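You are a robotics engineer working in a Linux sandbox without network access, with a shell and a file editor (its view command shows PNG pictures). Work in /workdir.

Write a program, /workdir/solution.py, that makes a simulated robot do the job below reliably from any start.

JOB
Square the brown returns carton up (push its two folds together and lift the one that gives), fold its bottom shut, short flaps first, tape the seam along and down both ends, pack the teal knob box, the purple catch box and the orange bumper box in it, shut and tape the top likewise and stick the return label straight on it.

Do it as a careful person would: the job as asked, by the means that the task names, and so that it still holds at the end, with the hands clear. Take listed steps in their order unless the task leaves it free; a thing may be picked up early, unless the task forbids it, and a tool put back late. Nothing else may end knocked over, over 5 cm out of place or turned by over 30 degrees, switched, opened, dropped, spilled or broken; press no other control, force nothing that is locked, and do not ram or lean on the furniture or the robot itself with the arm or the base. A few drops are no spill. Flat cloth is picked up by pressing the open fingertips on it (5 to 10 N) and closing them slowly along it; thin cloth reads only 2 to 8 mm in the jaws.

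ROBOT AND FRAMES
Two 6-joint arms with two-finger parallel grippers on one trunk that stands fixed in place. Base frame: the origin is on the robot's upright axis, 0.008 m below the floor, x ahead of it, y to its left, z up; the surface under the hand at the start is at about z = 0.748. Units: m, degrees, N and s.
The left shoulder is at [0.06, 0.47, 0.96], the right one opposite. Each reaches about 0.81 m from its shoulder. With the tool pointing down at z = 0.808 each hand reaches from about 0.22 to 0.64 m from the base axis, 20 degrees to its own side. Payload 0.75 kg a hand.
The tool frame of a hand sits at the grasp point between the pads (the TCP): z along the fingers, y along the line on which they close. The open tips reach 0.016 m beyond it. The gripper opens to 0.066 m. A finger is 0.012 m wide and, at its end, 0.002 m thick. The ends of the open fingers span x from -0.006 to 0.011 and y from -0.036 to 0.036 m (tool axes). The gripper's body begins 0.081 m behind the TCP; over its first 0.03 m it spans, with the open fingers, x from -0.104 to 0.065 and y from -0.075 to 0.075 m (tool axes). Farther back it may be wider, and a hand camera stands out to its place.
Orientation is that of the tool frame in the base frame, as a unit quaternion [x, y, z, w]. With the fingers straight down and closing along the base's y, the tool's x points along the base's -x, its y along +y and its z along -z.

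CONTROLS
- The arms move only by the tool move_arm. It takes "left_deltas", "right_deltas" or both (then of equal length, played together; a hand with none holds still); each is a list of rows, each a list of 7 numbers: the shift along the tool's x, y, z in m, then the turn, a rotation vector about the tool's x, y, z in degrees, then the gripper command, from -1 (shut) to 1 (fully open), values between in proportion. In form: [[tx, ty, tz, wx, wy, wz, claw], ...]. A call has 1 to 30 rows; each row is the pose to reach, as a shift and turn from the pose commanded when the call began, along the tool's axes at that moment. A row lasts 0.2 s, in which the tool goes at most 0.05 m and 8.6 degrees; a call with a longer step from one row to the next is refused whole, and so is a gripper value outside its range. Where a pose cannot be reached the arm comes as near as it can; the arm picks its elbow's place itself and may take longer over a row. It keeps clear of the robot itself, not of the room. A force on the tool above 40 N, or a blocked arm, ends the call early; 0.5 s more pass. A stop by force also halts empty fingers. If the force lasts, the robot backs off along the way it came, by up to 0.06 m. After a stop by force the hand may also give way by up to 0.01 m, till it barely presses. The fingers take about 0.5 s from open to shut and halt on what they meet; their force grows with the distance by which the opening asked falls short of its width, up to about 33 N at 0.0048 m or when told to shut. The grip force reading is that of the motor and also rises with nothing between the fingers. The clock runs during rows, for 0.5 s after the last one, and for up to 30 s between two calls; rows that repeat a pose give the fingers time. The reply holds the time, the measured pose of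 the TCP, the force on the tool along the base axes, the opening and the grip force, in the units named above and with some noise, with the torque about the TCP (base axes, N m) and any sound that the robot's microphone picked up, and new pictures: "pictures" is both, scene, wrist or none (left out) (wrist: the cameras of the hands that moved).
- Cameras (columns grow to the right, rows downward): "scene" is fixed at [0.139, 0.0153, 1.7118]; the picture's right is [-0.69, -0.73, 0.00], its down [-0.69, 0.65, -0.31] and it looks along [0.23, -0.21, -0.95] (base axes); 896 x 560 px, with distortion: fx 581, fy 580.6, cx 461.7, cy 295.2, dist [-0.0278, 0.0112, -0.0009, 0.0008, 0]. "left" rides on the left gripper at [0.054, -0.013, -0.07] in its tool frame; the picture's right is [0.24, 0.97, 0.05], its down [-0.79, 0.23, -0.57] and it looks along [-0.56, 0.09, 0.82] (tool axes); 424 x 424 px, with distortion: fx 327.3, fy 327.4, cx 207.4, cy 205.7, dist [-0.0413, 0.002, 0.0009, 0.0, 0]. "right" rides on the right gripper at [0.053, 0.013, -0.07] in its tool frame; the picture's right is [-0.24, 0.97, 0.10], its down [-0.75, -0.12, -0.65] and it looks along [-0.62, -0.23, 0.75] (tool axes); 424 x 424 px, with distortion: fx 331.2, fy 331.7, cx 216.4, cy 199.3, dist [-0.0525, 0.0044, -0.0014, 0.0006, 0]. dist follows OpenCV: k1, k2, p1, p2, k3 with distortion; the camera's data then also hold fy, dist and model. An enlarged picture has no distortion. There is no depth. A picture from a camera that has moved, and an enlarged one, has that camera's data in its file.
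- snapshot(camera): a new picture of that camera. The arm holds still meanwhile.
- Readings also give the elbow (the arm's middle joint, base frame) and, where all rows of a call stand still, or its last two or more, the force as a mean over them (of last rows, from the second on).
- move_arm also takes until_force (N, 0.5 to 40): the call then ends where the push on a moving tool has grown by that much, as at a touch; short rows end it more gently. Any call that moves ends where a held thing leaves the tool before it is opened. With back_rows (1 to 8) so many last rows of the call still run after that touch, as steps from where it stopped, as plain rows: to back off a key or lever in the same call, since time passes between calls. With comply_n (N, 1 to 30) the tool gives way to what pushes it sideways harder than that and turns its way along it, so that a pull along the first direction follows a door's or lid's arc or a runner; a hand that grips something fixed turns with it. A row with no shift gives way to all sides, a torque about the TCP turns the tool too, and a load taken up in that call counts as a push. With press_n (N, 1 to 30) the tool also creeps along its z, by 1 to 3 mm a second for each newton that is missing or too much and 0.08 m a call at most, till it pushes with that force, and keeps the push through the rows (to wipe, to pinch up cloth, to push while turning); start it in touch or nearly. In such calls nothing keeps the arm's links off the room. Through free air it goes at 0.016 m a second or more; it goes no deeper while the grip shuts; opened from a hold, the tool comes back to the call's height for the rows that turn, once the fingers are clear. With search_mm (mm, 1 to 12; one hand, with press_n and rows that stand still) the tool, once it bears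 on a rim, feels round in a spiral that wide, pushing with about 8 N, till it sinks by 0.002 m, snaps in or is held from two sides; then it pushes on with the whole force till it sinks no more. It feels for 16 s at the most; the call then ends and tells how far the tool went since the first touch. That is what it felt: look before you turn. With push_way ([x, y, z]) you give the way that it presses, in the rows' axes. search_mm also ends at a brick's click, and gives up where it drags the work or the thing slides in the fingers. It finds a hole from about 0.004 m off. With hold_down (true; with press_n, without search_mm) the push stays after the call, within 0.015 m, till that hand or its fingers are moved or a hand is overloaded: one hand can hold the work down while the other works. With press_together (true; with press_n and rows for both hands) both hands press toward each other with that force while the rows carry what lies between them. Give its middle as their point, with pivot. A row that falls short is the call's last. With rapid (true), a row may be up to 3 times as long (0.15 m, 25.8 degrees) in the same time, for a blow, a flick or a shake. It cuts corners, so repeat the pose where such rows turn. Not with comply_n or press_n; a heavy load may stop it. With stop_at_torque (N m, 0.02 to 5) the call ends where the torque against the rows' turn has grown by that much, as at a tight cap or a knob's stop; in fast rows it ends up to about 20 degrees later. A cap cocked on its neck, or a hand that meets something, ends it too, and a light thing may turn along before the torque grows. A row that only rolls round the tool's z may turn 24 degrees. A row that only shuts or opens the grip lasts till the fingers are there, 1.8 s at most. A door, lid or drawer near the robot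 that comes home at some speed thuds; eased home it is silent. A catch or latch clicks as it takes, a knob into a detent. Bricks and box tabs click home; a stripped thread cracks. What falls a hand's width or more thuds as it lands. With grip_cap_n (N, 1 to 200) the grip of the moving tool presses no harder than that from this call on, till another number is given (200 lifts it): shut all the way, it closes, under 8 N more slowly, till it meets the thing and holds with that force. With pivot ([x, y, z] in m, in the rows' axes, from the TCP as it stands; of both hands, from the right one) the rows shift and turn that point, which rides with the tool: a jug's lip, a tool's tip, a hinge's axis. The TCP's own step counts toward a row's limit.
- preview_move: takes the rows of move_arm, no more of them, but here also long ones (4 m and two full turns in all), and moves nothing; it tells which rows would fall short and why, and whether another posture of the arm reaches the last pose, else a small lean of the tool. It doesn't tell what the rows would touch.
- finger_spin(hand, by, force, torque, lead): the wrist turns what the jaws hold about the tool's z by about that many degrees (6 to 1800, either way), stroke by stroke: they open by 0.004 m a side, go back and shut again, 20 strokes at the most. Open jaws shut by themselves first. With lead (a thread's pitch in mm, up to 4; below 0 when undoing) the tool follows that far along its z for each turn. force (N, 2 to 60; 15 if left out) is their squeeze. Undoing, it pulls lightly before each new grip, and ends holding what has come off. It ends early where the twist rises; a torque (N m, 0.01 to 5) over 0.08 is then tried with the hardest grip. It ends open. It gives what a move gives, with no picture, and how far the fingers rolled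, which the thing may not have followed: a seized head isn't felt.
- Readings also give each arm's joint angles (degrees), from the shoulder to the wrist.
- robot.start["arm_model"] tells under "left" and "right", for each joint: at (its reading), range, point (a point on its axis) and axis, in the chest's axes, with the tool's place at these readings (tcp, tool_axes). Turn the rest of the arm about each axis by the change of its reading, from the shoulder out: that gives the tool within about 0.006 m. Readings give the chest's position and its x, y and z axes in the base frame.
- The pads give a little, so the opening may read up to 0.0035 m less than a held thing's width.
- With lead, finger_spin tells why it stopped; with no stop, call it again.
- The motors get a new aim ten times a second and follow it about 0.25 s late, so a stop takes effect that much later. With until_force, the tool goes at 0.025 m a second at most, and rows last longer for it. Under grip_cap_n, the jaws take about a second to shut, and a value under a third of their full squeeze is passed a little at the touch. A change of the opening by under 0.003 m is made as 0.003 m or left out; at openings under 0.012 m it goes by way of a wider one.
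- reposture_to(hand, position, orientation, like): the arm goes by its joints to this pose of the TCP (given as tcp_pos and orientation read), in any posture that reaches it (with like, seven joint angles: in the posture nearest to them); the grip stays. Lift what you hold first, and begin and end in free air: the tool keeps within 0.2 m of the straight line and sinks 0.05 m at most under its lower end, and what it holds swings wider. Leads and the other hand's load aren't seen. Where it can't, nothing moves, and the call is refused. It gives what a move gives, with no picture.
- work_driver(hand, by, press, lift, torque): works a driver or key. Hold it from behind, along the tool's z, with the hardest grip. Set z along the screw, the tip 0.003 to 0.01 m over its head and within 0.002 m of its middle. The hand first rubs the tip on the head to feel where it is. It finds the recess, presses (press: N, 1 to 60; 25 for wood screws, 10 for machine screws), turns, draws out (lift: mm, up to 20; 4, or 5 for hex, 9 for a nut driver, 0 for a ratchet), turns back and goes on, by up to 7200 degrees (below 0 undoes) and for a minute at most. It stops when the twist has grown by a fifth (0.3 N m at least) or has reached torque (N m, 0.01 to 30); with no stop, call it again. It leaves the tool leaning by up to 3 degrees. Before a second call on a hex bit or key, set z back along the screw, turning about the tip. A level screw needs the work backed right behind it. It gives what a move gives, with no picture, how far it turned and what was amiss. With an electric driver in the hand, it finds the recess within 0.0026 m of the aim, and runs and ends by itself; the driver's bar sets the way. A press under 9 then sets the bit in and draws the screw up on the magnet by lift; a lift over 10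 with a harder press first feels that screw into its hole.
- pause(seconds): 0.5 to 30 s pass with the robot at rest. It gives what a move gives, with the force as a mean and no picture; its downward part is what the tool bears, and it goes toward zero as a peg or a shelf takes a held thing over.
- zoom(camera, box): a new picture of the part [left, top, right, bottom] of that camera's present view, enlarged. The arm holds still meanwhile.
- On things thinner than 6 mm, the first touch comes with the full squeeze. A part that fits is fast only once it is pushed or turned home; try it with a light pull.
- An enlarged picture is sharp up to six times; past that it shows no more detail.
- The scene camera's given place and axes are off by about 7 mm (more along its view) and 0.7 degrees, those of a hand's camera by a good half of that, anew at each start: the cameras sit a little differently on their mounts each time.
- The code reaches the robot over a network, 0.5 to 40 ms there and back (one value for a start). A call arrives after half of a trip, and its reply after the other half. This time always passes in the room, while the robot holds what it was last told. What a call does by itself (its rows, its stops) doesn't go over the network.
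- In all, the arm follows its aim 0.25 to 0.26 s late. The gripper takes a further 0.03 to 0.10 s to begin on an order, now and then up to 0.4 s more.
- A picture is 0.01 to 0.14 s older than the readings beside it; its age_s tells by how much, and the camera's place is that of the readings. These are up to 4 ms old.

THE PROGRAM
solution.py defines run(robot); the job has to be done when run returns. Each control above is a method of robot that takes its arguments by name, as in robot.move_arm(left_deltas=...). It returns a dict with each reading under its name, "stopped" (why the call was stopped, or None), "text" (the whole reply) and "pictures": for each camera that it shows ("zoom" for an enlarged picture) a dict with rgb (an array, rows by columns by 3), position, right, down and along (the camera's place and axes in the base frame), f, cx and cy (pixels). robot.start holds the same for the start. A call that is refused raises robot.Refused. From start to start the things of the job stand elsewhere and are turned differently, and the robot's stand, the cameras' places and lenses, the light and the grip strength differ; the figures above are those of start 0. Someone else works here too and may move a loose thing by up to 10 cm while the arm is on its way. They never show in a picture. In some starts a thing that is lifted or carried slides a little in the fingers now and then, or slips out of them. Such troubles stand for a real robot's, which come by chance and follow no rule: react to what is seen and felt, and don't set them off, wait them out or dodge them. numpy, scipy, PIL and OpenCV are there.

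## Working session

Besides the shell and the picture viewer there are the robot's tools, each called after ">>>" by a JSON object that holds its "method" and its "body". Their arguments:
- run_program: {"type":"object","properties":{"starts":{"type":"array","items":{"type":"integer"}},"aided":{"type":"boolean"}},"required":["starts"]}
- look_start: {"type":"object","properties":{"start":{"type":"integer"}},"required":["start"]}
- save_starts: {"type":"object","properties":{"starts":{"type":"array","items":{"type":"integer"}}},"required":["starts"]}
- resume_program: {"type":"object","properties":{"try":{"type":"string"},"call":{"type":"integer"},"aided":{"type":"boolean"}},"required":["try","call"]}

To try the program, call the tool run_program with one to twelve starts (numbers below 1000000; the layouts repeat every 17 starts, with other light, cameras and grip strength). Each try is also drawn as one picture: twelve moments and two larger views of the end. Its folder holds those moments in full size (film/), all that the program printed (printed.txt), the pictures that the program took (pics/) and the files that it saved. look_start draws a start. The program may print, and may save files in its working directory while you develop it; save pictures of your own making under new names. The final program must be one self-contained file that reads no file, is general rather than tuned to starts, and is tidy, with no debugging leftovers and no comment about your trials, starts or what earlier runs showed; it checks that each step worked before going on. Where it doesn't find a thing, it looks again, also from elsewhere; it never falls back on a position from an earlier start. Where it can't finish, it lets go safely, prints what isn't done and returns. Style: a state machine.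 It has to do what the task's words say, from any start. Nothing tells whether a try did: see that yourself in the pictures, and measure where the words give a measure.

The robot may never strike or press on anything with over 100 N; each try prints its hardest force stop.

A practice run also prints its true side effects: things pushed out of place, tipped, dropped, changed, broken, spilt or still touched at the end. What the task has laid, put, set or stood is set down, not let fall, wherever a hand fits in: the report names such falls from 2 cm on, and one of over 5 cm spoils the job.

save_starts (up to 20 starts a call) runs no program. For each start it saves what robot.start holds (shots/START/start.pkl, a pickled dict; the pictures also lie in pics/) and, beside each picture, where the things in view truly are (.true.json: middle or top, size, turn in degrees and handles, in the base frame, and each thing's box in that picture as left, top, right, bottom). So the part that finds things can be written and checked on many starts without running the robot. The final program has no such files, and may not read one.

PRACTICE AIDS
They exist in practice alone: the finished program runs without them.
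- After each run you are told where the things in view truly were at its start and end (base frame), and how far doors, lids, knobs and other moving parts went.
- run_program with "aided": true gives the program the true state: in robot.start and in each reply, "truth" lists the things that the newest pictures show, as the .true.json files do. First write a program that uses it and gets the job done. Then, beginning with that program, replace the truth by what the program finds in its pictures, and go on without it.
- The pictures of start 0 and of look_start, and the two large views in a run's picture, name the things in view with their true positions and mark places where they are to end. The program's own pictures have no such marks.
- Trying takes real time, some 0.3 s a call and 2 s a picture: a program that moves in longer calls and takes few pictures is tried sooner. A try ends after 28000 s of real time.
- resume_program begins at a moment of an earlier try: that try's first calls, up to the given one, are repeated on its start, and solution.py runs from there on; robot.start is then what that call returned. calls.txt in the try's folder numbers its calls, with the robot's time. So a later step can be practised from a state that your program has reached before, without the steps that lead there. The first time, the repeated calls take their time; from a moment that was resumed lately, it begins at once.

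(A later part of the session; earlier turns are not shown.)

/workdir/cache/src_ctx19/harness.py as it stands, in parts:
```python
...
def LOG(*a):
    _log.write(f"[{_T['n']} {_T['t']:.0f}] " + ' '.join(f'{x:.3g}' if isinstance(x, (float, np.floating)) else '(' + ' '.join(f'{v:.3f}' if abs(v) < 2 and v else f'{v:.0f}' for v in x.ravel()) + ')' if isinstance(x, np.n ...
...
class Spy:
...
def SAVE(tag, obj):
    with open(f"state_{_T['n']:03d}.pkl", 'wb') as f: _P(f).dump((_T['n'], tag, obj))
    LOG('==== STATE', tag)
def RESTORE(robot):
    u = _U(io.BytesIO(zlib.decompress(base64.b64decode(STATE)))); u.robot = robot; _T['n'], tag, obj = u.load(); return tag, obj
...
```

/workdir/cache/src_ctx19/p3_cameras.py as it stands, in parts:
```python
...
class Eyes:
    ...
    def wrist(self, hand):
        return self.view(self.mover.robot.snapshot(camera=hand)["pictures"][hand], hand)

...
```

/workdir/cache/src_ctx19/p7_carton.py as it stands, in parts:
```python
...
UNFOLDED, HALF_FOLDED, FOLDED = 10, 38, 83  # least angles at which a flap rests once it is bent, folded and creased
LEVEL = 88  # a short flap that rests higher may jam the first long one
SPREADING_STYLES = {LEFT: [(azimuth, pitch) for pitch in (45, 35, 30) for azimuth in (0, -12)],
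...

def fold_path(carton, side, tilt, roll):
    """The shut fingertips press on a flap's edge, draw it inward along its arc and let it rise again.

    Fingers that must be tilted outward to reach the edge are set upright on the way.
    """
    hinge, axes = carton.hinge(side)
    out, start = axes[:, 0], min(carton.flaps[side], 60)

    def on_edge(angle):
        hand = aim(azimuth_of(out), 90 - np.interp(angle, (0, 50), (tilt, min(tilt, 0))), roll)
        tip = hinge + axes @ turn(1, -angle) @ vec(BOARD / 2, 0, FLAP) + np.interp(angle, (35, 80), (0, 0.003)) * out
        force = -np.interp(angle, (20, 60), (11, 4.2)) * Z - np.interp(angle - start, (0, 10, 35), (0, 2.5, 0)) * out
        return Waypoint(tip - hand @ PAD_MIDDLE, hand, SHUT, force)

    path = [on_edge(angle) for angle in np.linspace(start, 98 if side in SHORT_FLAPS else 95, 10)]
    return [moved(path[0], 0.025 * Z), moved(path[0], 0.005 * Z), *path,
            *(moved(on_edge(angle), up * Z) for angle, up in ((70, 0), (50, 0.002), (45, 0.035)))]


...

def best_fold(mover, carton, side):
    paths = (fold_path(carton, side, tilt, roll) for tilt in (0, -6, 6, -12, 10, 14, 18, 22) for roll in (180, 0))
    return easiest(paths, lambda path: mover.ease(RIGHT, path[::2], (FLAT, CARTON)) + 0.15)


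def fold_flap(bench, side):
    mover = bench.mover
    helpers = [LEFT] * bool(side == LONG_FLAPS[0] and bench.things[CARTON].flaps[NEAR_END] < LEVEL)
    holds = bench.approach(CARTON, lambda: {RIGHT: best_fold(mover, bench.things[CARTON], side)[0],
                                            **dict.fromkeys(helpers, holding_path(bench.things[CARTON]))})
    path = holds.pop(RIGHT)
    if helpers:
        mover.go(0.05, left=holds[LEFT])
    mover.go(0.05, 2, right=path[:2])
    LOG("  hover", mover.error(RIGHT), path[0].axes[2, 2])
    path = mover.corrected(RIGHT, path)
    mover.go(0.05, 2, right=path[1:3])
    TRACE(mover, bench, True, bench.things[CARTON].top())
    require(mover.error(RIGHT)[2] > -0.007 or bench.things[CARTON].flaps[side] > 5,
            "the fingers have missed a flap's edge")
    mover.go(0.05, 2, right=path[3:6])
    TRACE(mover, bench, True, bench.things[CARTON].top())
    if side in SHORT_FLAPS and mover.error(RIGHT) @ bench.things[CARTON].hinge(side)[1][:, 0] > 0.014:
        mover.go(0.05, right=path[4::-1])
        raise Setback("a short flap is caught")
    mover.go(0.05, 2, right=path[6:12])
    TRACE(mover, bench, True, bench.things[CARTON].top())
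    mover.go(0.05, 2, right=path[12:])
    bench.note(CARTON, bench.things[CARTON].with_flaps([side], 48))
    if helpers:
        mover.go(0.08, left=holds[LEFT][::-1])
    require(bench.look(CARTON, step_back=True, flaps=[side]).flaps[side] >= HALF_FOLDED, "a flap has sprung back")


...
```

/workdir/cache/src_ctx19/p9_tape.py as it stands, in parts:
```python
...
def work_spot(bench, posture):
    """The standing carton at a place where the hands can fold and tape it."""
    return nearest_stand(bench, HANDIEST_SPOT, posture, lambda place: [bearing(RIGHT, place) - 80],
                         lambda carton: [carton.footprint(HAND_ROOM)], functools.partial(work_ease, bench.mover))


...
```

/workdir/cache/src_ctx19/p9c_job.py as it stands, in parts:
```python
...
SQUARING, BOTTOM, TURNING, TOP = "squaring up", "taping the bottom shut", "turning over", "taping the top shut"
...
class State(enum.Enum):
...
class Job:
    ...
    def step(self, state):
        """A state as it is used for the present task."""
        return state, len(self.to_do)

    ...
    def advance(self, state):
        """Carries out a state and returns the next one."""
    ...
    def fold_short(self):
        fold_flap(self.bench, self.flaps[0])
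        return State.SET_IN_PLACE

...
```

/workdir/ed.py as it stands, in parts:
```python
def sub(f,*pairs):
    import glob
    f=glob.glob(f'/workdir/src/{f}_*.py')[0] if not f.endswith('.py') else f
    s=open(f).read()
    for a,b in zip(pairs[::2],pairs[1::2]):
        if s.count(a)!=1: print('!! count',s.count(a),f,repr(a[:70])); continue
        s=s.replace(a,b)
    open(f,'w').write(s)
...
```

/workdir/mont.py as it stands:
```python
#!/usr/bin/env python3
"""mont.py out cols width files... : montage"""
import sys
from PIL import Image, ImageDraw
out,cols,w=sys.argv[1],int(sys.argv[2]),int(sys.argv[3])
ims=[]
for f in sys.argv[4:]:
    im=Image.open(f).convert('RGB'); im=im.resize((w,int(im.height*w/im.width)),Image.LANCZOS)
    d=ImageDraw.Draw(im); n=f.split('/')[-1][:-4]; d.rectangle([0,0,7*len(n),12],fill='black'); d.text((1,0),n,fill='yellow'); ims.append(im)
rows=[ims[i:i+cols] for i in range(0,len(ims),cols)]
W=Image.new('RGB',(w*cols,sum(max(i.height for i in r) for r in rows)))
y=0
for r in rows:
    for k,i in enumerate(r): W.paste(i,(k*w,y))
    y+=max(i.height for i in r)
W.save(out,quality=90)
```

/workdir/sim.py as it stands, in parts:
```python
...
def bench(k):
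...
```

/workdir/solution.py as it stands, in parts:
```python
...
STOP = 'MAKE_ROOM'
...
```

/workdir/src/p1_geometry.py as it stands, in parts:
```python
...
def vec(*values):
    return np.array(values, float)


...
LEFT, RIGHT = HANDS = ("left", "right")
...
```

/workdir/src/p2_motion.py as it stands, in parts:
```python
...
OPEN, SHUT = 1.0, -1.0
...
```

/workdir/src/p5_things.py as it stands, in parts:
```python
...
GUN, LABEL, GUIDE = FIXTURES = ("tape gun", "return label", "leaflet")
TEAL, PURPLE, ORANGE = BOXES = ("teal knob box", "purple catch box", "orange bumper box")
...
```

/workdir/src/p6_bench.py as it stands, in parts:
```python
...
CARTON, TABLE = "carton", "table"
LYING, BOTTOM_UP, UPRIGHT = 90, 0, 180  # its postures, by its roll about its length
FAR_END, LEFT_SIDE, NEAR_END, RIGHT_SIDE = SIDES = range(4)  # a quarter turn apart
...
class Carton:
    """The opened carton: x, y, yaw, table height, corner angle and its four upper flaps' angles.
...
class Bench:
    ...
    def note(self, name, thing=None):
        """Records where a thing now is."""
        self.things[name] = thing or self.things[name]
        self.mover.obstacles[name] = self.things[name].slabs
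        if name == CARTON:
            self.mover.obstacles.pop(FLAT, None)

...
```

>>> {"method": "run_program", "body": {"starts": [799,806]}}

```text
start 799: the program ran to its end; ended at 45 s after 28 calls; force stops 0; side effects: none; picture: runs/113_start799/film.png
truly, at the start (base frame, m): brown returns carton middle [0.357, -0.201, 0.75], turned -76.0 degrees; teal knob box middle [0.276, 0.021, 0.766], turned 25.0 degrees; brown returns carton inside top [0.313, -0.212, 0.826], turned -76.0 degrees; purple catch box middle [0.389, 0.064, 0.765], turned 85.0 degrees; orange bumper box middle [0.256, 0.129, 0.763], turned 48.0 degrees; return label middle [0.53, 0.081, 0.823], turned -108.0 degrees; brown returns carton back top flap middle [0.479, -0.325, 0.759], turned to 0.0 degrees (shut 90.0, open 0.0); brown returns carton back wall middle [0.393, -0.346, 0.759], turned to 178.0 degrees (shut 90.0, open 0.0); brown returns carton back bottom flap middle [0.307, -0.368, 0.759], turned to 0.0 degrees (shut 90.0, open 0.0); red tape gun middle [0.535, -0.559, 0.777], turned 21.0 degrees; carton leaflet middle [0.675, -0.238, 0.88], turned -84.0 degrees; door panel middle [0.395, 0.228, 0.763], turned 4.0 degrees; door panel middle [0.26, 0.218, 0.763], turned 4.0 degrees; label feeder middle [0.554, 0.073, 0.785], turned -108.0 degrees; brown returns carton front top flap middle [0.443, -0.179, 0.75], turned to 0.0 degrees (shut 90.0, open 0.0); brown returns carton left top flap middle [0.43, -0.146, 0.756], turned to 0.0 degrees (shut 90.0, open 0.0)
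truly, at the end (base frame, m): brown returns carton middle [0.357, -0.201, 0.75], turned -76.0 degrees; teal knob box middle [0.276, 0.021, 0.766], turned 25.0 degrees; brown returns carton inside top [0.313, -0.212, 0.826], turned -76.0 degrees; purple catch box middle [0.389, 0.064, 0.765], turned 85.0 degrees; orange bumper box middle [0.256, 0.129, 0.763], turned 48.0 degrees; return label middle [0.53, 0.081, 0.823], turned -108.0 degrees; locking bar middle [0.221, 0.51, 0.758], turned -97.0 degrees; brown returns carton right bottom flap middle [0.32, -0.401, 0.752], turned to -0.0 degrees (shut 90.0, open 0.0); plain stile middle [0.362, 0.326, 0.757], turned -176.0 degrees; brown returns carton back bottom flap middle [0.307, -0.368, 0.759], turned to 0.0 degrees (shut 90.0, open 0.0); brown returns carton back wall middle [0.393, -0.346, 0.759], turned to 178.0 degrees (shut 90.0, open 0.0); door panel middle [0.26, 0.218, 0.763], turned 4.0 degrees; door panel middle [0.395, 0.228, 0.763], turned 4.0 degrees; red tape gun middle [0.535, -0.559, 0.777], turned 21.0 degrees; door leaflet middle [0.621, 0.592, 0.88], turned -86.0 degrees; brown returns carton back top flap middle [0.479, -0.325, 0.759], turned to 0.0 degrees (shut 90.0, open 0.0)
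truly, parts that move: brown returns carton back top flap turns from 90 (shut) to 0 (open) degrees: 0 at the start, 0 to 0 on the way, 0 at the end; brown returns carton back wall turns from 90 (shut) to 0 (open) degrees: 178 at the start, 178 to 178 on the way, 178 at the end; brown returns carton back bottom flap turns from 90 (shut) to 0 (open) degrees: 0 at the start, 0 to 0 on the way, 0 at the end; brown returns carton front top flap turns from 90 (shut) to 0 (open) degrees: 0 at the start, 0 to 0 on the way, 0 at the end; brown returns carton left top flap turns from 90 (shut) to 0 (open) degrees: 0 at the start, 0 to 0 on the way, 0 at the end; brown returns carton front bottom flap turns from 90 (shut) to 0 (open) degrees: 0 at the start, 0 to 0 on the way, 0 at the end; brown returns carton left wall turns from 90 (shut) to 0 (open) degrees: 2 at the start, 2 to 2 on the way, 2 at the end; brown returns carton left bottom flap turns from 90 (shut) to 0 (open) degrees: 0 at the start, 0 to 0 on the way, 0 at the end

start 806: the program ran to its end; ended at 45 s after 28 calls; force stops 0; side effects: none; picture: runs/113_start806/film.png
truly, at the start (base frame, m): brown returns carton middle [0.413, -0.122, 0.738], turned -74.0 degrees; teal knob box middle [0.402, 0.063, 0.754], turned 118.0 degrees; brown returns carton inside top [0.371, -0.135, 0.815], turned -74.0 degrees; purple catch box middle [0.505, 0.095, 0.753], turned -105.0 degrees; orange bumper box middle [0.451, 0.188, 0.751], turned -95.0 degrees; return label middle [0.665, 0.141, 0.812], turned -98.0 degrees; brown returns carton left bottom flap middle [0.322, -0.113, 0.745], turned to 0.0 degrees (shut 90.0, open 0.0); brown returns carton front bottom flap middle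 [0.328, -0.148, 0.738], turned to 0.0 degrees (shut 90.0, open 0.0); brown returns carton left wall middle [0.403, -0.089, 0.745], turned to 2.0 degrees (shut 90.0, open 0.0); brown returns carton back bottom flap middle [0.371, -0.291, 0.747], turned to 0.0 degrees (shut 90.0, open 0.0); door panel middle [0.425, 0.292, 0.752], turned -2.0 degrees; brown returns carton left top flap middle [0.485, -0.065, 0.745], turned to 0.0 degrees (shut 90.0, open 0.0); brown returns carton back wall middle [0.456, -0.266, 0.747], turned to 178.0 degrees (shut 90.0, open 0.0); brown returns carton front top flap middle [0.499, -0.097, 0.738], turned to 0.0 degrees (shut 90.0, open 0.0); brown returns carton back top flap middle [0.541, -0.241, 0.747], turned to 0.0 degrees (shut 90.0, open 0.0); door panel middle [0.57, 0.275, 0.752], turned -16.0 degrees
truly, at the end (base frame, m): brown returns carton middle [0.413, -0.122, 0.738], turned -74.0 degrees; teal knob box middle [0.402, 0.063, 0.754], turned 118.0 degrees; brown returns carton inside top [0.371, -0.135, 0.815], turned -74.0 degrees; purple catch box middle [0.505, 0.095, 0.753], turned -105.0 degrees; orange bumper box middle [0.451, 0.188, 0.751], turned -95.0 degrees; return label middle [0.665, 0.141, 0.812], turned -98.0 degrees; brown returns carton back bottom flap middle [0.371, -0.291, 0.747], turned to 0.0 degrees (shut 90.0, open 0.0); red tape gun middle [0.49, -0.476, 0.765], turned 43.0 degrees; door panel middle [0.425, 0.292, 0.752], turned -2.0 degrees; brown returns carton back wall middle [0.456, -0.266, 0.747], turned to 178.0 degrees (shut 90.0, open 0.0); brown returns carton front bottom flap middle [0.328, -0.148, 0.738], turned to 0.0 degrees (shut 90.0, open 0.0)
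truly, parts that move: brown returns carton left bottom flap turns from 90 (shut) to 0 (open) degrees: 0 at the start, 0 to 0 on the way, 0 at the end; brown returns carton front bottom flap turns from 90 (shut) to 0 (open) degrees: 0 at the start, 0 to 0 on the way, 0 at the end; brown returns carton left wall turns from 90 (shut) to 0 (open) degrees: 2 at the start, 2 to 2 on the way, 2 at the end; brown returns carton back bottom flap turns from 90 (shut) to 0 (open) degrees: 0 at the start, 0 to 0 on the way, 0 at the end; brown returns carton left top flap turns from 90 (shut) to 0 (open) degrees: 0 at the start, 0 to 0 on the way, 0 at the end; brown returns carton back wall turns from 90 (shut) to 0 (open) degrees: 178 at the start, 178 to 178 on the way, 178 at the end; brown returns carton front top flap turns from 90 (shut) to 0 (open) degrees: 0 at the start, 0 to 0 on the way, 0 at the end; brown returns carton back top flap turns from 90 (shut) to 0 (open) degrees: 0 at the start, 0 to 0 on the way, 0 at the end
```

```bash
cd /workdir; ls runs/113_start799 runs/113_start806; cat > exp/x4.py <<'E'
def run(robot):
    robot = Spy(robot); tag, job = RESTORE(robot); b = job.bench; m = job.mover
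    m.reading = robot.start
    job.to_do = [*BOXES, TOP, LABEL]
    b.note(CARTON, Carton(UPRIGHT, vec(0.364, -0.209, -38, b.table, 90, 0, 0, 0, 0)))
    t = b.things[TEAL]; t.params = np.r_[0.308, -0.027, t.params[2] + 3, t.params[3:]]; b.note(TEAL)
    job.spot = work_spot(b, UPRIGHT); job.interrupted = State.PACK; state = State.RECOVER
    for _ in range(170):
        SAVE(state.name, job)
        if state.name in (STOP, 'DONE'): break
        state = job.advance(state)
    LOG('TODO', job.to_do)
E
./B FOLD_SHORT runs/113_start799/state_028.pkl exp/x4.py
```

```text
runs/113_start799:
calls.txt
film
film.png
kp.txt
log.txt
look_028_survey.pkl
pics
printed.txt
readings.txt
solution.py
state_000.pkl
state_028.pkl

runs/113_start806:
calls.txt
film
film.png
kp.txt
log.txt
look_028_survey.pkl
pics
printed.txt
readings.txt
solution.py
state_000.pkl
state_028.pkl
built
```

>>> {"method": "resume_program", "body": {"try": "110_start799", "call": 279, "aided": true}}

```text
start 799: the program ran to its end; ended at 864 s after 126 calls; force stops 0; side effects: none; picture: runs/114_start799/film.png
truly, at the start (base frame, m): brown returns carton middle [0.357, -0.201, 0.75], turned -76.0 degrees; teal knob box middle [0.276, 0.021, 0.766], turned 25.0 degrees; brown returns carton inside top [0.313, -0.212, 0.826], turned -76.0 degrees; purple catch box middle [0.389, 0.064, 0.765], turned 85.0 degrees; orange bumper box middle [0.256, 0.129, 0.763], turned 48.0 degrees; return label middle [0.53, 0.081, 0.823], turned -108.0 degrees; brown returns carton back top flap middle [0.479, -0.325, 0.759], turned to 0.0 degrees (shut 90.0, open 0.0); brown returns carton back wall middle [0.393, -0.346, 0.759], turned to 178.0 degrees (shut 90.0, open 0.0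); brown returns carton back bottom flap middle [0.307, -0.368, 0.759], turned to 0.0 degrees (shut 90.0, open 0.0); red tape gun middle [0.535, -0.559, 0.777], turned 21.0 degrees; carton leaflet middle [0.675, -0.238, 0.88], turned -84.0 degrees; door panel middle [0.395, 0.228, 0.763], turned 4.0 degrees; door panel middle [0.26, 0.218, 0.763], turned 4.0 degrees; label feeder middle [0.554, 0.073, 0.785], turned -108.0 degrees; brown returns carton front top flap middle [0.443, -0.179, 0.75], turned to 0.0 degrees (shut 90.0, open 0.0); brown returns carton left top flap middle [0.43, -0.146, 0.756], turned to 0.0 degrees (shut 90.0, open 0.0)
truly, at the end (base frame, m): brown returns carton middle [0.412, -0.15, 0.8], turned -38.0 degrees; teal knob box middle [0.404, -0.209, 0.772], turned 52.0 degrees; purple catch box middle [0.352, -0.177, 0.772], turned 51.0 degrees; orange bumper box middle [0.381, -0.186, 0.803], turned 51.0 degrees; return label middle [0.53, 0.081, 0.823], turned -108.0 degrees; brown returns carton front top flap middle [0.412, -0.151, 0.889], turned to 0.5 degrees (shut 90.0, open 0.0); brown returns carton back top flap middle [0.319, -0.272, 0.889], turned to 0.8 degrees (shut 90.0, open 0.0); brown returns carton right top flap middle [0.453, -0.28, 0.885], turned to 1.4 degrees (shut 90.0, open 0.0); brown returns carton left top flap middle [0.277, -0.142, 0.885], turned to -0.3 degrees (shut 90.0, open 0.0); brown returns carton back wall middle [0.319, -0.272, 0.8], turned to 90.9 degrees (shut 90.0, open 0.0); brown returns carton right wall middle [0.453, -0.281, 0.8], turned to 89.1 degrees (shut 90.0, open 0.0); brown returns carton left wall middle [0.277, -0.142, 0.8], turned to 89.1 degrees (shut 90.0, open 0.0); brown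 returns carton front bottom flap middle [0.388, -0.18, 0.75], turned to 90.4 degrees (shut 90.0, open 0.0); brown returns carton back bottom flap middle [0.342, -0.242, 0.75], turned to 90.3 degrees (shut 90.0, open 0.0); brown returns carton right bottom flap middle [0.423, -0.257, 0.753], turned to 90.1 degrees (shut 90.0, open 0.0); brown returns carton left bottom flap middle [0.308, -0.165, 0.753], turned to 90.1 degrees (shut 90.0, open 0.0)
truly, parts that move: brown returns carton back top flap turns from 90 (shut) to 0 (open) degrees: 0 at the start, 0 to 0.8 on the way, 0.8 at the end; brown returns carton back wall turns from 90 (shut) to 0 (open) degrees: 178 at the start, 90.9 to 178 on the way, 90.9 at the end; brown returns carton back bottom flap turns from 90 (shut) to 0 (open) degrees: 0 at the start, 0 to 90.4 on the way, 90.3 at the end; brown returns carton front top flap turns from 90 (shut) to 0 (open) degrees: 0 at the start, 0 to 1.5 on the way, 0.5 at the end; brown returns carton left top flap turns from 90 (shut) to 0 (open) degrees: 0 at the start, -0.3 to 0 on the way, -0.3 at the end; brown returns carton left wall turns from 90 (shut) to 0 (open) degrees: 89.1 at the start, 89.1 to 89.1 on the way, 89.1 at the end; brown returns carton left bottom flap turns from 90 (shut) to 0 (open) degrees: 93.8 at the start, 90.1 to 93.8 on the way, 90.1 at the end; brown returns carton front bottom flap turns from 90 (shut) to 0 (open) degrees: 90.5 at the start, 90.4 to 90.5 on the way, 90.4 at the end
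```

```bash
cd /workdir; cut -c1-170 runs/114_start799/log.txt | head -90
```

```text
[28 624] spot (0.360 -0.170 -35) 0.53
[28 624] ==== STATE RECOVER
[34 630] reach right (56 56 36 13 110 -149) 3 4
[34 630] reach right (56 56 36 13 110 -149) 3 4
[38 637] carton (0.365 -0.212 -39 0.749 92 1.310 3 -0.540 -0.860) 0.304 | BB=90 FB=90 LB=94 LW=89 RB=92 [0.411, -0.15, 0.8] y-38.0 t90
[38 637] ==== STATE SET_IN_PLACE
[38 637] ==== STATE PACK
[38 637] shift teal knob box (-0.015 0.000 -30 0 0) 1 ['left']
[42 649] find teal knob box (0.309 -0.029 27 0.749 0.970) 0.674 | [0.308, -0.027, 0.766] 28.0
[45 660]   astride (0.000 0.001 -0.001)
[50 668] T [0,1,-2] [0,0,0] | BB=90 FB=90 LB=94 LW=89 RB=92 [0.411, -0.15, 0.8] y-38.0 t90
[54 671] find teal knob box (0.293 -0.025 -0.808 0.749 0.970) 0.535 | [0.292, -0.024, 0.766] -1.0
[54 671] find teal knob box (0.310 -0.022 178 0.749 0.970) 0.465 | [0.292, -0.024, 0.766] -1.0
[54 671] find teal knob box (0.337 -0.000 177 0.749 0.970) 0.353 | [0.292, -0.024, 0.766] -1.0
[59 688] find teal knob box (0.294 -0.025 -1.613 0.749 0.970) 0.637 | [0.292, -0.024, 0.766] -1.0
[61 692]   astride (0.000 -0.001 -0.001)
[66 700] carton (0.365 -0.211 -39 0.749 92 0.998 3 -5 -0.884) 0.291 | BB=90 FB=90 LB=94 LW=89 RB=92 [0.411, -0.15, 0.8] y-38.0 t90
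[69 707] carton (0.365 -0.213 -39 0.749 91 4 4 -6 -0.829) 0.289 | BB=90 FB=90 LB=94 LW=89 [0.411, -0.15, 0.8] y-38.0 t90
[73 713] carton (0.366 -0.213 -39 0.749 91 3 4 -9 1.148) 0.271 | BB=90 FB=90 LB=94 LW=89 RB=92 [0.411, -0.15, 0.8] y-38.0 t90
[75 716] T [1,-1,0] [3,1,5] | BB=90 FB=90 LB=94 LW=89 RB=92 [0.411, -0.15, 0.8] y-38.0 t90
[78 724] ==== STATE PACK
[78 724] shift purple catch box (-0.000 -0.015 0 0 0) 0.9 ['left']
[82 734] find purple catch box (0.390 0.062 84 0.749 0.974) 0.77 | [0.389, 0.064, 0.765] 85.0
[84 738]   astride (-0.001 0.001 -0.001)
[89 746] T [0,0,-1] [-2,0,-2] | FB=90 LB=93 LW=89 [0.411, -0.15, 0.8] y-38.0 t90
[93 749] find purple catch box (0.389 0.046 85 0.749 0.974) 0.758 | [0.388, 0.049, 0.765] 85.0
[97 760] find purple catch box (0.390 0.048 84 0.749 0.974) 0.583 | [0.388, 0.049, 0.765] 85.0
[99 764]   astride (-0.002 -0.000 -0.002)
[104 773] carton (0.366 -0.211 -38 0.749 90 1.402 3 -1.984 -0.934) 0.263 | FB=90 LB=93 LW=89 [0.411, -0.15, 0.8] y-38.0 t90
[107 778] carton (0.363 -0.210 -39 0.749 89 3 3 -2 -1.612) 0.275 | BB=90 FB=90 LB=93 LW=89 [0.411, -0.15, 0.8] y-38.0 t90
[111 784] carton (0.366 -0.214 -39 0.749 92 3 3 -9 1.232) 0.276 | BB=90 FB=90 LB=93 LW=89 RB=90 [0.411, -0.15, 0.8] y-38.0 t90
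[113 788] T [1,0,0] [0,2,3] | BB=90 FB=90 LB=92 LW=89 RB=90 [0.411, -0.15, 0.8] y-38.0 t90
[116 794] ==== STATE PACK
[116 794] shift orange bumper box (0.015 -0.015 0 0 0) 1 ['left']
[120 804] find orange bumper box (0.257 0.127 48 0.749 0.973) 0.688 | [0.256, 0.129, 0.763] 48.0
[122 808]   astride (0.001 0.000 -0.000)
[127 816] T [1,0,0] [-1,0,-1] | FB=90 LB=90 LW=89 [0.412, -0.15, 0.8] y-38.0 t90
[131 819] find orange bumper box (0.273 0.112 47 0.749 0.973) 0.732 | [0.271, 0.114, 0.763] 48.0
[135 830] find orange bumper box (0.275 0.114 48 0.749 0.973) 0.574 | [0.271, 0.114, 0.763] 48.0
[137 835]   astride (-0.001 -0.001 -0.001)
[142 843] carton (0.367 -0.213 -39 0.749 92 2 3 -8 -0.861) 0.294 | FB=90 LB=90 LW=89 [0.412, -0.15, 0.8] y-38.0 t90
[145 849] carton (0.367 -0.214 -39 0.749 92 4 3 -8 -0.796) 0.283 | BB=90 FB=90 LW=89 RB=90 [0.412, -0.15, 0.8] y-38.0 t90
[149 854] carton (0.367 -0.213 -39 0.749 92 2 3 -8 0.540) 0.292 | BB=90 FB=90 LW=89 RB=90 [0.412, -0.15, 0.8] y-38.0 t90
[151 858] T [0,0,-2] [0,1,0] | BB=90 FB=90 LB=90 LW=89 RB=90 [0.412, -0.15, 0.8] y-38.0 t90
[154 864] ==== STATE FOLD_SHORT
[154 864] TODO ['taping the top shut', 'return label']
```

```bash
cd /workdir; cat > exp/x5.py <<'E'
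def run(robot):
    robot = Spy(robot); tag, job = RESTORE(robot); b = job.bench; m = job.mover
    m.reading = robot.start
    job.to_do = [TOP, LABEL]; job.flaps = [LEFT_SIDE]
    b.note(CARTON, Carton(UPRIGHT, vec(0.408, -0.160, -43, b.table, 90, 94, 0, 84, 45)))
    for n in BOXES: t = b.things[n]; t.params = np.r_[0.42, -0.14, 48, t.params[3:]]; b.note(n)
    m.arms[RIGHT].claw = SHUT
    job.spot = job.carton; job.interrupted = State.FOLD_LONG; state = State.RECOVER
    for _ in range(10):
        SAVE(state.name, job)
        if state.name in (STOP, 'DONE'): break
        state = job.advance(state)
    LOG('TODO', job.to_do)
E
./B TAKE_GUN runs/113_start806/state_028.pkl exp/x5.py
```

```text
built
```

>>> {"method": "resume_program", "body": {"try": "110_start806", "call": 618, "aided": true}}

```text
start 806: the program ran to its end; ended at 1325 s after 54 calls; force stops 0; side effects: none; picture: runs/115_start806/film.png
truly, at the start (base frame, m): brown returns carton middle [0.413, -0.122, 0.738], turned -74.0 degrees; teal knob box middle [0.402, 0.063, 0.754], turned 118.0 degrees; brown returns carton inside top [0.371, -0.135, 0.815], turned -74.0 degrees; purple catch box middle [0.505, 0.095, 0.753], turned -105.0 degrees; orange bumper box middle [0.451, 0.188, 0.751], turned -95.0 degrees; return label middle [0.665, 0.141, 0.812], turned -98.0 degrees; brown returns carton left bottom flap middle [0.322, -0.113, 0.745], turned to 0.0 degrees (shut 90.0, open 0.0); brown returns carton front bottom flap middle [0.328, -0.148, 0.738], turned to 0.0 degrees (shut 90.0, open 0.0); brown returns carton left wall middle [0.403, -0.089, 0.745], turned to 2.0 degrees (shut 90.0, open 0.0); brown returns carton back bottom flap middle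 [0.371, -0.291, 0.747], turned to 0.0 degrees (shut 90.0, open 0.0); door panel middle [0.425, 0.292, 0.752], turned -2.0 degrees; brown returns carton left top flap middle [0.485, -0.065, 0.745], turned to 0.0 degrees (shut 90.0, open 0.0); brown returns carton back wall middle [0.456, -0.266, 0.747], turned to 178.0 degrees (shut 90.0, open 0.0); brown returns carton front top flap middle [0.499, -0.097, 0.738], turned to 0.0 degrees (shut 90.0, open 0.0); brown returns carton back top flap middle [0.541, -0.241, 0.747], turned to 0.0 degrees (shut 90.0, open 0.0); door panel middle [0.57, 0.275, 0.752], turned -16.0 degrees
truly, at the end (base frame, m): brown returns carton middle [0.459, -0.094, 0.789], turned -39.0 degrees; teal knob box middle [0.447, -0.154, 0.761], turned 51.0 degrees; purple catch box middle [0.395, -0.127, 0.76], turned -129.0 degrees; orange bumper box middle [0.428, -0.136, 0.792], turned -127.0 degrees; return label middle [0.665, 0.141, 0.812], turned -98.0 degrees; brown returns carton back top flap middle [0.381, -0.194, 0.867], turned to 44.5 degrees (shut 90.0, open 0.0); brown returns carton right top flap middle [0.468, -0.202, 0.833], turned to 93.7 degrees (shut 90.0, open 0.0); brown returns carton front top flap middle [0.441, -0.115, 0.866], turned to 46.0 degrees (shut 90.0, open 0.0); brown returns carton back wall middle [0.364, -0.215, 0.789], turned to 91.2 degrees (shut 90.0, open 0.0); brown returns carton left top flap middle [0.355, -0.108, 0.837], turned to 87.6 degrees (shut 90.0, open 0.0); brown returns carton right wall middle [0.498, -0.225, 0.789], turned to 88.8 degrees (shut 90.0, open 0.0); door panel middle [0.425, 0.292, 0.752], turned -2.0 degrees; brown returns carton left wall middle [0.325, -0.084,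 0.789], turned to 88.8 degrees (shut 90.0, open 0.0); brown returns carton back bottom flap middle [0.388, -0.185, 0.738], turned to 90.0 degrees (shut 90.0, open 0.0); brown returns carton right bottom flap middle [0.468, -0.202, 0.742], turned to 89.7 degrees (shut 90.0, open 0.0); red tape gun middle [0.487, -0.477, 0.765], turned 41.0 degrees
truly, parts that move: brown returns carton left bottom flap turns from 90 (shut) to 0 (open) degrees: 0 at the start, 0 to 0 on the way, 0 at the end; brown returns carton front bottom flap turns from 90 (shut) to 0 (open) degrees: 0 at the start, 0 to 90 on the way, 90 at the end; brown returns carton left wall turns from 90 (shut) to 0 (open) degrees: 2 at the start, 2 to 88.8 on the way, 88.8 at the end; brown returns carton back bottom flap turns from 90 (shut) to 0 (open) degrees: 0 at the start, 0 to 90 on the way, 90 at the end; brown returns carton left top flap turns from 90 (shut) to 0 (open) degrees: 0 at the start, 0 to 90.1 on the way, 87.6 at the end; brown returns carton back wall turns from 90 (shut) to 0 (open) degrees: 178 at the start, 91.2 to 178 on the way, 91.2 at the end; brown returns carton front top flap turns from 90 (shut) to 0 (open) degrees: 0 at the start, -0.9 to 90.4 on the way, 46 at the end; brown returns carton back top flap turns from 90 (shut) to 0 (open) degrees: 0 at the start, 0 to 44.6 on the way, 44.5 at the end
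```

```bash
cd /workdir; cut -c1-200 runs/115_start806/log.txt | head -60; cut -c1-200 runs/113_start806/log.txt | head -20
```

```text
[28 1248] ==== STATE RECOVER
[39 1260] carton (0.405 -0.158 -43 0.737 93 94 1.297 84 45) 0.408 | BB=90 BT=45 LT=84 LW=88 RB=90 RT=94 [0.458, -0.102, 0.789] y-43.0 t90
[39 1260] ==== STATE SET_IN_PLACE
[39 1260] ==== STATE FOLD_LONG
[43 1269] carton (0.405 -0.159 -43 0.737 93 98 1.091 84 43) 0.33 | BB=90 BT=45 FB=90 LT=84 LW=88 RB=90 RT=94 [0.458, -0.102, 0.789] y-43.0 t90
[44 1272]   hover (-0.000 0.000 -0.001) -0.995
[46 1275] T [-1,1,-1] [-1,0,-1] | BB=90 BT=44 FB=90 LT=84 LW=88 RB=90 RT=94 [0.458, -0.102, 0.789] y-43.0 t90
[48 1277] T [-1,1,-1] [-6,-3,-12] | BB=90 BT=44 FB=90 LT=84 LW=88 RB=90 RT=94 [0.458, -0.102, 0.789] y-43.0 t90
[50 1280] T [-1,1,-1] [-2,-2,-7] | BB=90 BT=44 FB=90 LT=84 LW=88 RB=90 RT=94 [0.458, -0.102, 0.789] y-43.0 t90
[55 1287] carton (0.404 -0.158 -43 0.737 92 95 0.853 85 45) 0.405 | BB=90 BT=44 LT=84 LW=88 RB=90 RT=94 [0.458, -0.102, 0.789] y-43.0 t90
[55 1287] FAIL fold_flap<fold_long Setback('a flap has sprung back')
[56 1287] T | BB=90 BT=44 LT=84 LW=88 RB=90 RT=94 [0.458, -0.102, 0.789] y-43.0 t90
[56 1287] PRINT Setback in FOLD_LONG: a flap has sprung back
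[56 1287] ==== STATE RECOVER
[66 1298] carton (0.404 -0.159 -43 0.737 93 94 1.108 84 45) 0.408 | BT=44 FB=90 LT=84 LW=88 RT=94 [0.458, -0.102, 0.789] y-43.0 t90
[66 1298] ==== STATE SET_IN_PLACE
[66 1298] ==== STATE FOLD_LONG
[70 1307] carton (0.405 -0.159 -43 0.737 93 99 0.908 84 43) 0.335 | BB=90 BT=44 FB=90 LT=84 LW=88 RB=90 RT=94 [0.458, -0.102, 0.789] y-43.0 t90
[71 1310]   hover (0.000 0.000 -0.003) -0.995
[73 1313] T [-1,1,0] [-1,0,-2] | BB=90 BT=44 FB=90 LT=84 LW=88 RB=90 RT=94 [0.458, -0.102, 0.789] y-43.0 t90
[75 1315] T [-1,1,0] [-1,4,5] | BB=90 BT=44 FB=90 FT=17 LT=85 LW=88 RB=90 RT=94 [0.448, -0.107, 0.789] y-39.0 t90
[77 1318] T [-1,1,-1] [-2,-2,3] | BB=90 BT=44 FB=90 FT=90 LT=90 LW=89 RB=90 RT=94 [0.458, -0.094, 0.789] y-39.0 t90
[82 1325] carton (0.408 -0.153 -39 0.737 90 94 47 86 46) 0.407 | BB=90 BT=44 FT=46 LT=88 LW=89 RB=90 RT=94 [0.459, -0.094, 0.789] y-39.0 t90
[82 1325] ==== STATE SET_IN_PLACE
[82 1325] ==== STATE TAKE_GUN
[82 1325] TODO ['taping the top shut', 'return label']
[0 0] ==== STATE SURVEY
[28 45] calib (88 41 78 61 120 68 94 36 66 52 57 49 37 60 98 156 60) 0.374 (-0.007 0.001 0.000 0.049 -0.220 0.276) [array([-0.207, -0.191,  0.354,  0.805,  1.078,  0.906]), array([-0.503, -0.249,  0.1
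[28 45] find flat carton (0.410 -0.122 -74 0.737 1.000) 0.497
[28 45] find tape gun (0.487 -0.474 44 0.737 1.000) 0.514
[28 45] find return label (0.661 0.142 -8 0.737 1.000) 0.565
[28 45] find leaflet (0.700 -0.238 -5 0.737 1.000) 0.468
[28 45] find teal knob box (0.398 0.064 118 0.737 0.988) 0.731
[28 45] find purple catch box (0.500 0.096 76 0.737 0.991) 0.751
[28 45] find orange bumper box (0.446 0.189 86 0.737 0.987) 0.659
[28 45] edge 0.308
[28 45] ==== STATE MAKE_ROOM
[28 45] TODO ['squaring up', 'taping the bottom shut', 'turning over', 'teal knob box', 'purple catch box', 'orange bumper box', 'taping the top shut', 'return label']
```

```bash
cd /workdir; grep -n "best_fold\|fold_path\|fold_flap" src/*.py dry*.py sim.py; cat > _e.py <<'E'
from ed import *
sub('p7', 'def fold_path(carton, side, tilt, roll):', 'def fold_path(carton, side, tilt, roll, press):',
 '''        force = -np.interp(angle, (20, 60), (11, 4.2)) * Z - np.interp(angle - start, (0, 10, 35), (0, 2.5, 0)) * out
''', '''        pull = np.interp(angle - start, (0, 10, 35), (0, 0.23 * press, 0))
        force = -np.interp(angle, (20, 60), (press, 4.2)) * Z - pull * out
''',
 '''def best_fold(mover, carton, side):
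    paths = (fold_path(carton, side, tilt, roll) for tilt in (0, -6, 6, -12, 10, 14, 18, 22) for roll in (180, 0))
''', '''def best_fold(mover, carton, side, attempt=0):
    paths = (fold_path(carton, side, tilt, roll, EDGE_PRESSES[attempt % len(EDGE_PRESSES)])
             for tilt in (0, -6, 6, -12, 10, 14, 18, 22) for roll in (180, 0))
''', 'def fold_flap(bench, side):', 'def fold_flap(bench, side, attempt):',
 'best_fold(mover, bench.things[CARTON], side)[0],', 'best_fold(mover, bench.things[CARTON], side, attempt)[0],',
 'LEVEL = 88 ', 'EDGE_PRESSES = (11, 16, 19, 14)  # on a flap, attempt by attempt: a stiff one slips from under a light press\nLEVEL = 88 ')
sub('p9c', '''        fold_flap(self.bench, self.flaps[0])
        return''', '''        fold_flap(self.bench, self.flaps[0], self.setbacks[self.step(State.FOLD_SHORT)])
        return''', '''        fold_flap(self.bench, self.flaps[0])
        self.flaps''', '''        fold_flap(self.bench, self.flaps[0], self.setbacks[self.step(State.FOLD_LONG)])
        self.flaps''')
E
sed -i 's/    for _ in range(10):/    job.setbacks[job.step(State.FOLD_LONG)] = 1\n    for _ in range(10):/' exp/x5.py
cat >> exp/x5.py <<'E'
_TR = TRACE
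def TRACE(mover, bench, shot=False, at=None):
    _TR(mover, bench, shot, at); bench.eyes.wrist(RIGHT)
E
./B TAKE_GUN runs/113_start806/state_028.pkl exp/x5.py
```

```text
src/p7_carton.py:461:def fold_path(carton, side, tilt, roll):
src/p7_carton.py:509:def best_fold(mover, carton, side):
src/p7_carton.py:510:    paths = (fold_path(carton, side, tilt, roll) for tilt in (0, -6, 6, -12, 10, 14, 18, 22) for roll in (180, 0))
src/p7_carton.py:514:def fold_flap(bench, side):
src/p7_carton.py:517:    holds = bench.approach(CARTON, lambda: {RIGHT: best_fold(mover, bench.things[CARTON], side)[0],
src/p9_tape.py:112:    eases += [best_fold(mover, carton, side)[1] for side in (FAR_END, LEFT_SIDE)]
src/p9c_job.py:160:        fold_flap(self.bench, self.flaps[0])
src/p9c_job.py:170:        fold_flap(self.bench, self.flaps[0])
built
```

>>> {"method": "resume_program", "body": {"try": "110_start806", "call": 618, "aided": true}}

```text
start 806: the program ran to its end; ended at 1288 s after 30 calls; force stops 0; side effects: none; picture: runs/116_start806/film.png
truly, at the start (base frame, m): brown returns carton middle [0.413, -0.122, 0.738], turned -74.0 degrees; teal knob box middle [0.402, 0.063, 0.754], turned 118.0 degrees; brown returns carton inside top [0.371, -0.135, 0.815], turned -74.0 degrees; purple catch box middle [0.505, 0.095, 0.753], turned -105.0 degrees; orange bumper box middle [0.451, 0.188, 0.751], turned -95.0 degrees; return label middle [0.665, 0.141, 0.812], turned -98.0 degrees; brown returns carton left bottom flap middle [0.322, -0.113, 0.745], turned to 0.0 degrees (shut 90.0, open 0.0); brown returns carton front bottom flap middle [0.328, -0.148, 0.738], turned to 0.0 degrees (shut 90.0, open 0.0); brown returns carton left wall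 middle [0.403, -0.089, 0.745], turned to 2.0 degrees (shut 90.0, open 0.0); brown returns carton back bottom flap middle [0.371, -0.291, 0.747], turned to 0.0 degrees (shut 90.0, open 0.0); door panel middle [0.425, 0.292, 0.752], turned -2.0 degrees; brown returns carton left top flap middle [0.485, -0.065, 0.745], turned to 0.0 degrees (shut 90.0, open 0.0); brown returns carton back wall middle [0.456, -0.266, 0.747], turned to 178.0 degrees (shut 90.0, open 0.0); brown returns carton front top flap middle [0.499, -0.097, 0.738], turned to 0.0 degrees (shut 90.0, open 0.0); brown returns carton back top flap middle [0.541, -0.241, 0.747], turned to 0.0 degrees (shut 90.0, open 0.0); door panel middle [0.57, 0.275, 0.752], turned -16.0 degrees
truly, at the end (base frame, m): brown returns carton middle [0.463, -0.1, 0.789], turned -44.0 degrees; teal knob box middle [0.452, -0.154, 0.761], turned 47.0 degrees; purple catch box middle [0.401, -0.123, 0.76], turned -134.0 degrees; orange bumper box middle [0.434, -0.135, 0.792], turned -132.0 degrees; return label middle [0.665, 0.141, 0.812], turned -98.0 degrees; brown returns carton back top flap middle [0.377, -0.194, 0.867], turned to 43.8 degrees (shut 90.0, open 0.0); brown returns carton right top flap middle [0.464, -0.208, 0.833], turned to 93.9 degrees (shut 90.0, open 0.0); brown returns carton front top flap middle [0.444, -0.12, 0.866], turned to 46.2 degrees (shut 90.0, open 0.0); brown returns carton back wall middle [0.359, -0.213, 0.789], turned to 91.0 degrees (shut 90.0, open 0.0); brown returns carton left top flap middle [0.358, -0.105, 0.837], turned to 87.5 degrees (shut 90.0, open 0.0); brown returns carton right wall middle [0.492, -0.234, 0.789], turned to 89.0 degrees (shut 90.0, open 0.0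); door panel middle [0.425, 0.292, 0.752], turned -2.0 degrees; brown returns carton left wall middle [0.33, -0.079, 0.789], turned to 89.0 degrees (shut 90.0, open 0.0); brown returns carton right bottom flap middle [0.464, -0.208, 0.742], turned to 89.7 degrees (shut 90.0, open 0.0); brown returns carton back bottom flap middle [0.385, -0.185, 0.738], turned to 90.0 degrees (shut 90.0, open 0.0); red tape gun middle [0.487, -0.477, 0.765], turned 41.0 degrees
truly, parts that move: brown returns carton left bottom flap turns from 90 (shut) to 0 (open) degrees: 0 at the start, 0 to 0 on the way, 0 at the end; brown returns carton front bottom flap turns from 90 (shut) to 0 (open) degrees: 0 at the start, 0 to 90 on the way, 90 at the end; brown returns carton left wall turns from 90 (shut) to 0 (open) degrees: 2 at the start, 2 to 89 on the way, 89 at the end; brown returns carton back bottom flap turns from 90 (shut) to 0 (open) degrees: 0 at the start, 0 to 90 on the way, 90 at the end; brown returns carton left top flap turns from 90 (shut) to 0 (open) degrees: 0 at the start, 0 to 90.1 on the way, 87.5 at the end; brown returns carton back wall turns from 90 (shut) to 0 (open) degrees: 178 at the start, 91 to 178 on the way, 91 at the end; brown returns carton front top flap turns from 90 (shut) to 0 (open) degrees: 0 at the start, 0 to 90.4 on the way, 46.2 at the end; brown returns carton back top flap turns from 90 (shut) to 0 (open) degrees: 0 at the start, 0 to 44.6 on the way, 43.8 at the end
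```

```bash
cd /workdir; cut -c1-200 runs/116_start806/log.txt | head -40; python3 mont.py v/a.jpg 4 400 $(ls runs/116_start806/pics/*right.png | head -8)
```

```text
[28 1248] ==== STATE RECOVER
[39 1260] carton (0.405 -0.158 -43 0.737 93 95 1.322 84 45) 0.398 | BB=90 BT=45 LT=84 LW=88 RB=90 RT=94 [0.458, -0.102, 0.789] y-43.0 t90
[39 1260] ==== STATE SET_IN_PLACE
[39 1260] ==== STATE FOLD_LONG
[43 1269] carton (0.405 -0.159 -43 0.737 93 98 1.159 84 43) 0.337 | BB=90 BT=45 FB=90 LT=84 LW=88 RB=90 RT=94 [0.458, -0.102, 0.789] y-43.0 t90
[44 1272]   hover (-0.000 0.000 -0.001) -0.995
[46 1275] T [-1,0,-1] [-2,-1,-2] | BB=90 BT=44 FB=90 LT=84 LW=88 RB=90 RT=94 [0.458, -0.102, 0.789] y-43.0 t90
[49 1277] T [-1,0,-1] [-2,-3,0] | BB=90 BT=44 FB=90 FT=31 LT=86 LW=89 RB=90 RT=94 [0.458, -0.104, 0.789] y-43.0 t90
[52 1280] T [-1,0,-1] [-1,-2,4] | BB=90 BT=44 FB=90 FT=90 LT=90 LW=89 RB=90 RT=94 [0.463, -0.1, 0.789] y-44.0 t90
[58 1288] carton (0.408 -0.155 -44 0.737 89 94 48 86 45) 0.414 | BB=90 BT=44 FT=46 LT=88 LW=89 RB=90 RT=94 [0.463, -0.1, 0.789] y-44.0 t90
[58 1288] ==== STATE SET_IN_PLACE
[58 1288] ==== STATE TAKE_GUN
[58 1288] TODO ['taping the top shut', 'return label']
```

View /workdir/v/a.jpg

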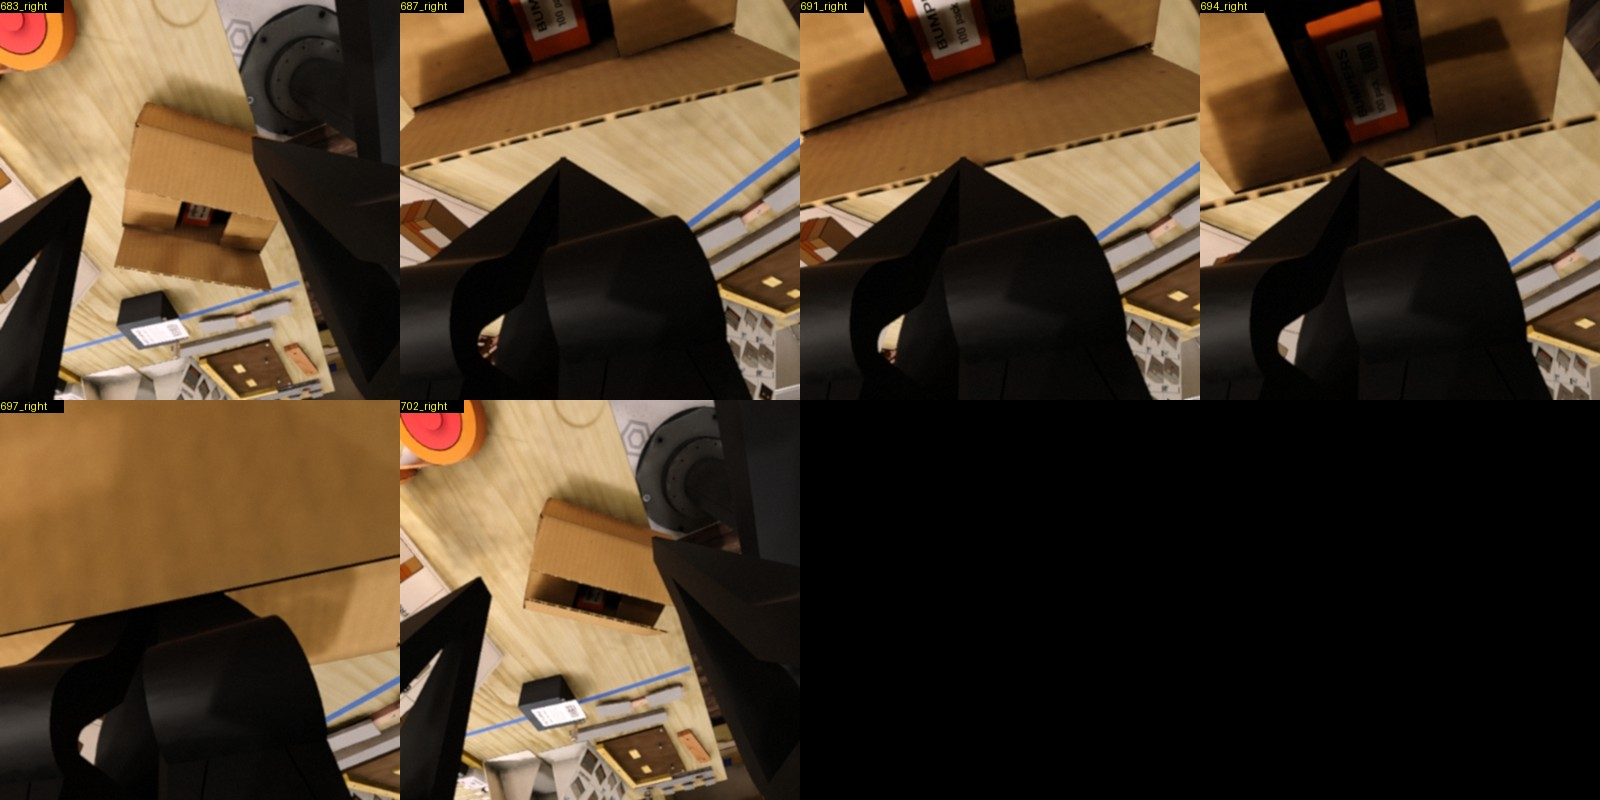

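```bash
cd /workdir; grep -H "STATE FOLD_SHORT" runs/10[0-9]_*/log.txt | awk -F: '!s[$1]++' | head -20; for d in runs/10[0-9]_*; do echo $d $(wc -l < $d/calls.txt); done | awk '$2<400' | tr '\n' ';'
```

```text
runs/100_start600/log.txt:[112 233] ==== STATE FOLD_SHORT
runs/100_start601/log.txt:[108 237] ==== STATE FOLD_SHORT
runs/100_start602/log.txt:[135 265] ==== STATE FOLD_SHORT
runs/100_start603/log.txt:[127 252] ==== STATE FOLD_SHORT
runs/100_start604/log.txt:[100 212] ==== STATE FOLD_SHORT
runs/100_start606/log.txt:[114 242] ==== STATE FOLD_SHORT
runs/100_start607/log.txt:[153 304] ==== STATE FOLD_SHORT
runs/100_start608/log.txt:[227 414] ==== STATE FOLD_SHORT
runs/100_start609/log.txt:[95 210] ==== STATE FOLD_SHORT
runs/100_start610/log.txt:[100 234] ==== STATE FOLD_SHORT
runs/101_start523/log.txt:[170 332] ==== STATE FOLD_SHORT
runs/101_start605/log.txt:[114 253] ==== STATE FOLD_SHORT
runs/101_start610/log.txt:[97 230] ==== STATE FOLD_SHORT
runs/101_start611/log.txt:[113 248] ==== STATE FOLD_SHORT
runs/101_start612/log.txt:[89 187] ==== STATE FOLD_SHORT
runs/101_start617/log.txt:[119 231] ==== STATE FOLD_SHORT
runs/101_start620/log.txt:[126 246] ==== STATE FOLD_SHORT
runs/101_start622/log.txt:[121 270] ==== STATE FOLD_SHORT
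runs/101_start623/log.txt:[118 244] ==== STATE FOLD_SHORT
runs/101_start625/log.txt:[116 256] ==== STATE FOLD_SHORT
runs/100_start523 238;runs/100_start605 275;runs/104_start707 84;runs/104_start724 119;runs/104_start741 123;runs/105_start707 94;runs/106_start707 115;runs/107_start707 134;runs/108_start707 89;runs/109_start714 169;runs/109_start719 89;runs/109_start723 93;runs/109_start724 84;runs/109_start741 90;runs/109_start758 83;
```

```bash
cd /workdir; cat > _e.py <<'E'
from ed import *
sub('p7', 'EDGE_PRESSES = (11, 16, 19, 14)', 'EDGE_PRESSES = (11, 15, 18)')
E
echo 'EDGE_PRESSES = (18,)' > exp/x6.py; ./B TAKE_GUN runs/101_start612/state_089.pkl exp/x6.py
```

```text
built
```

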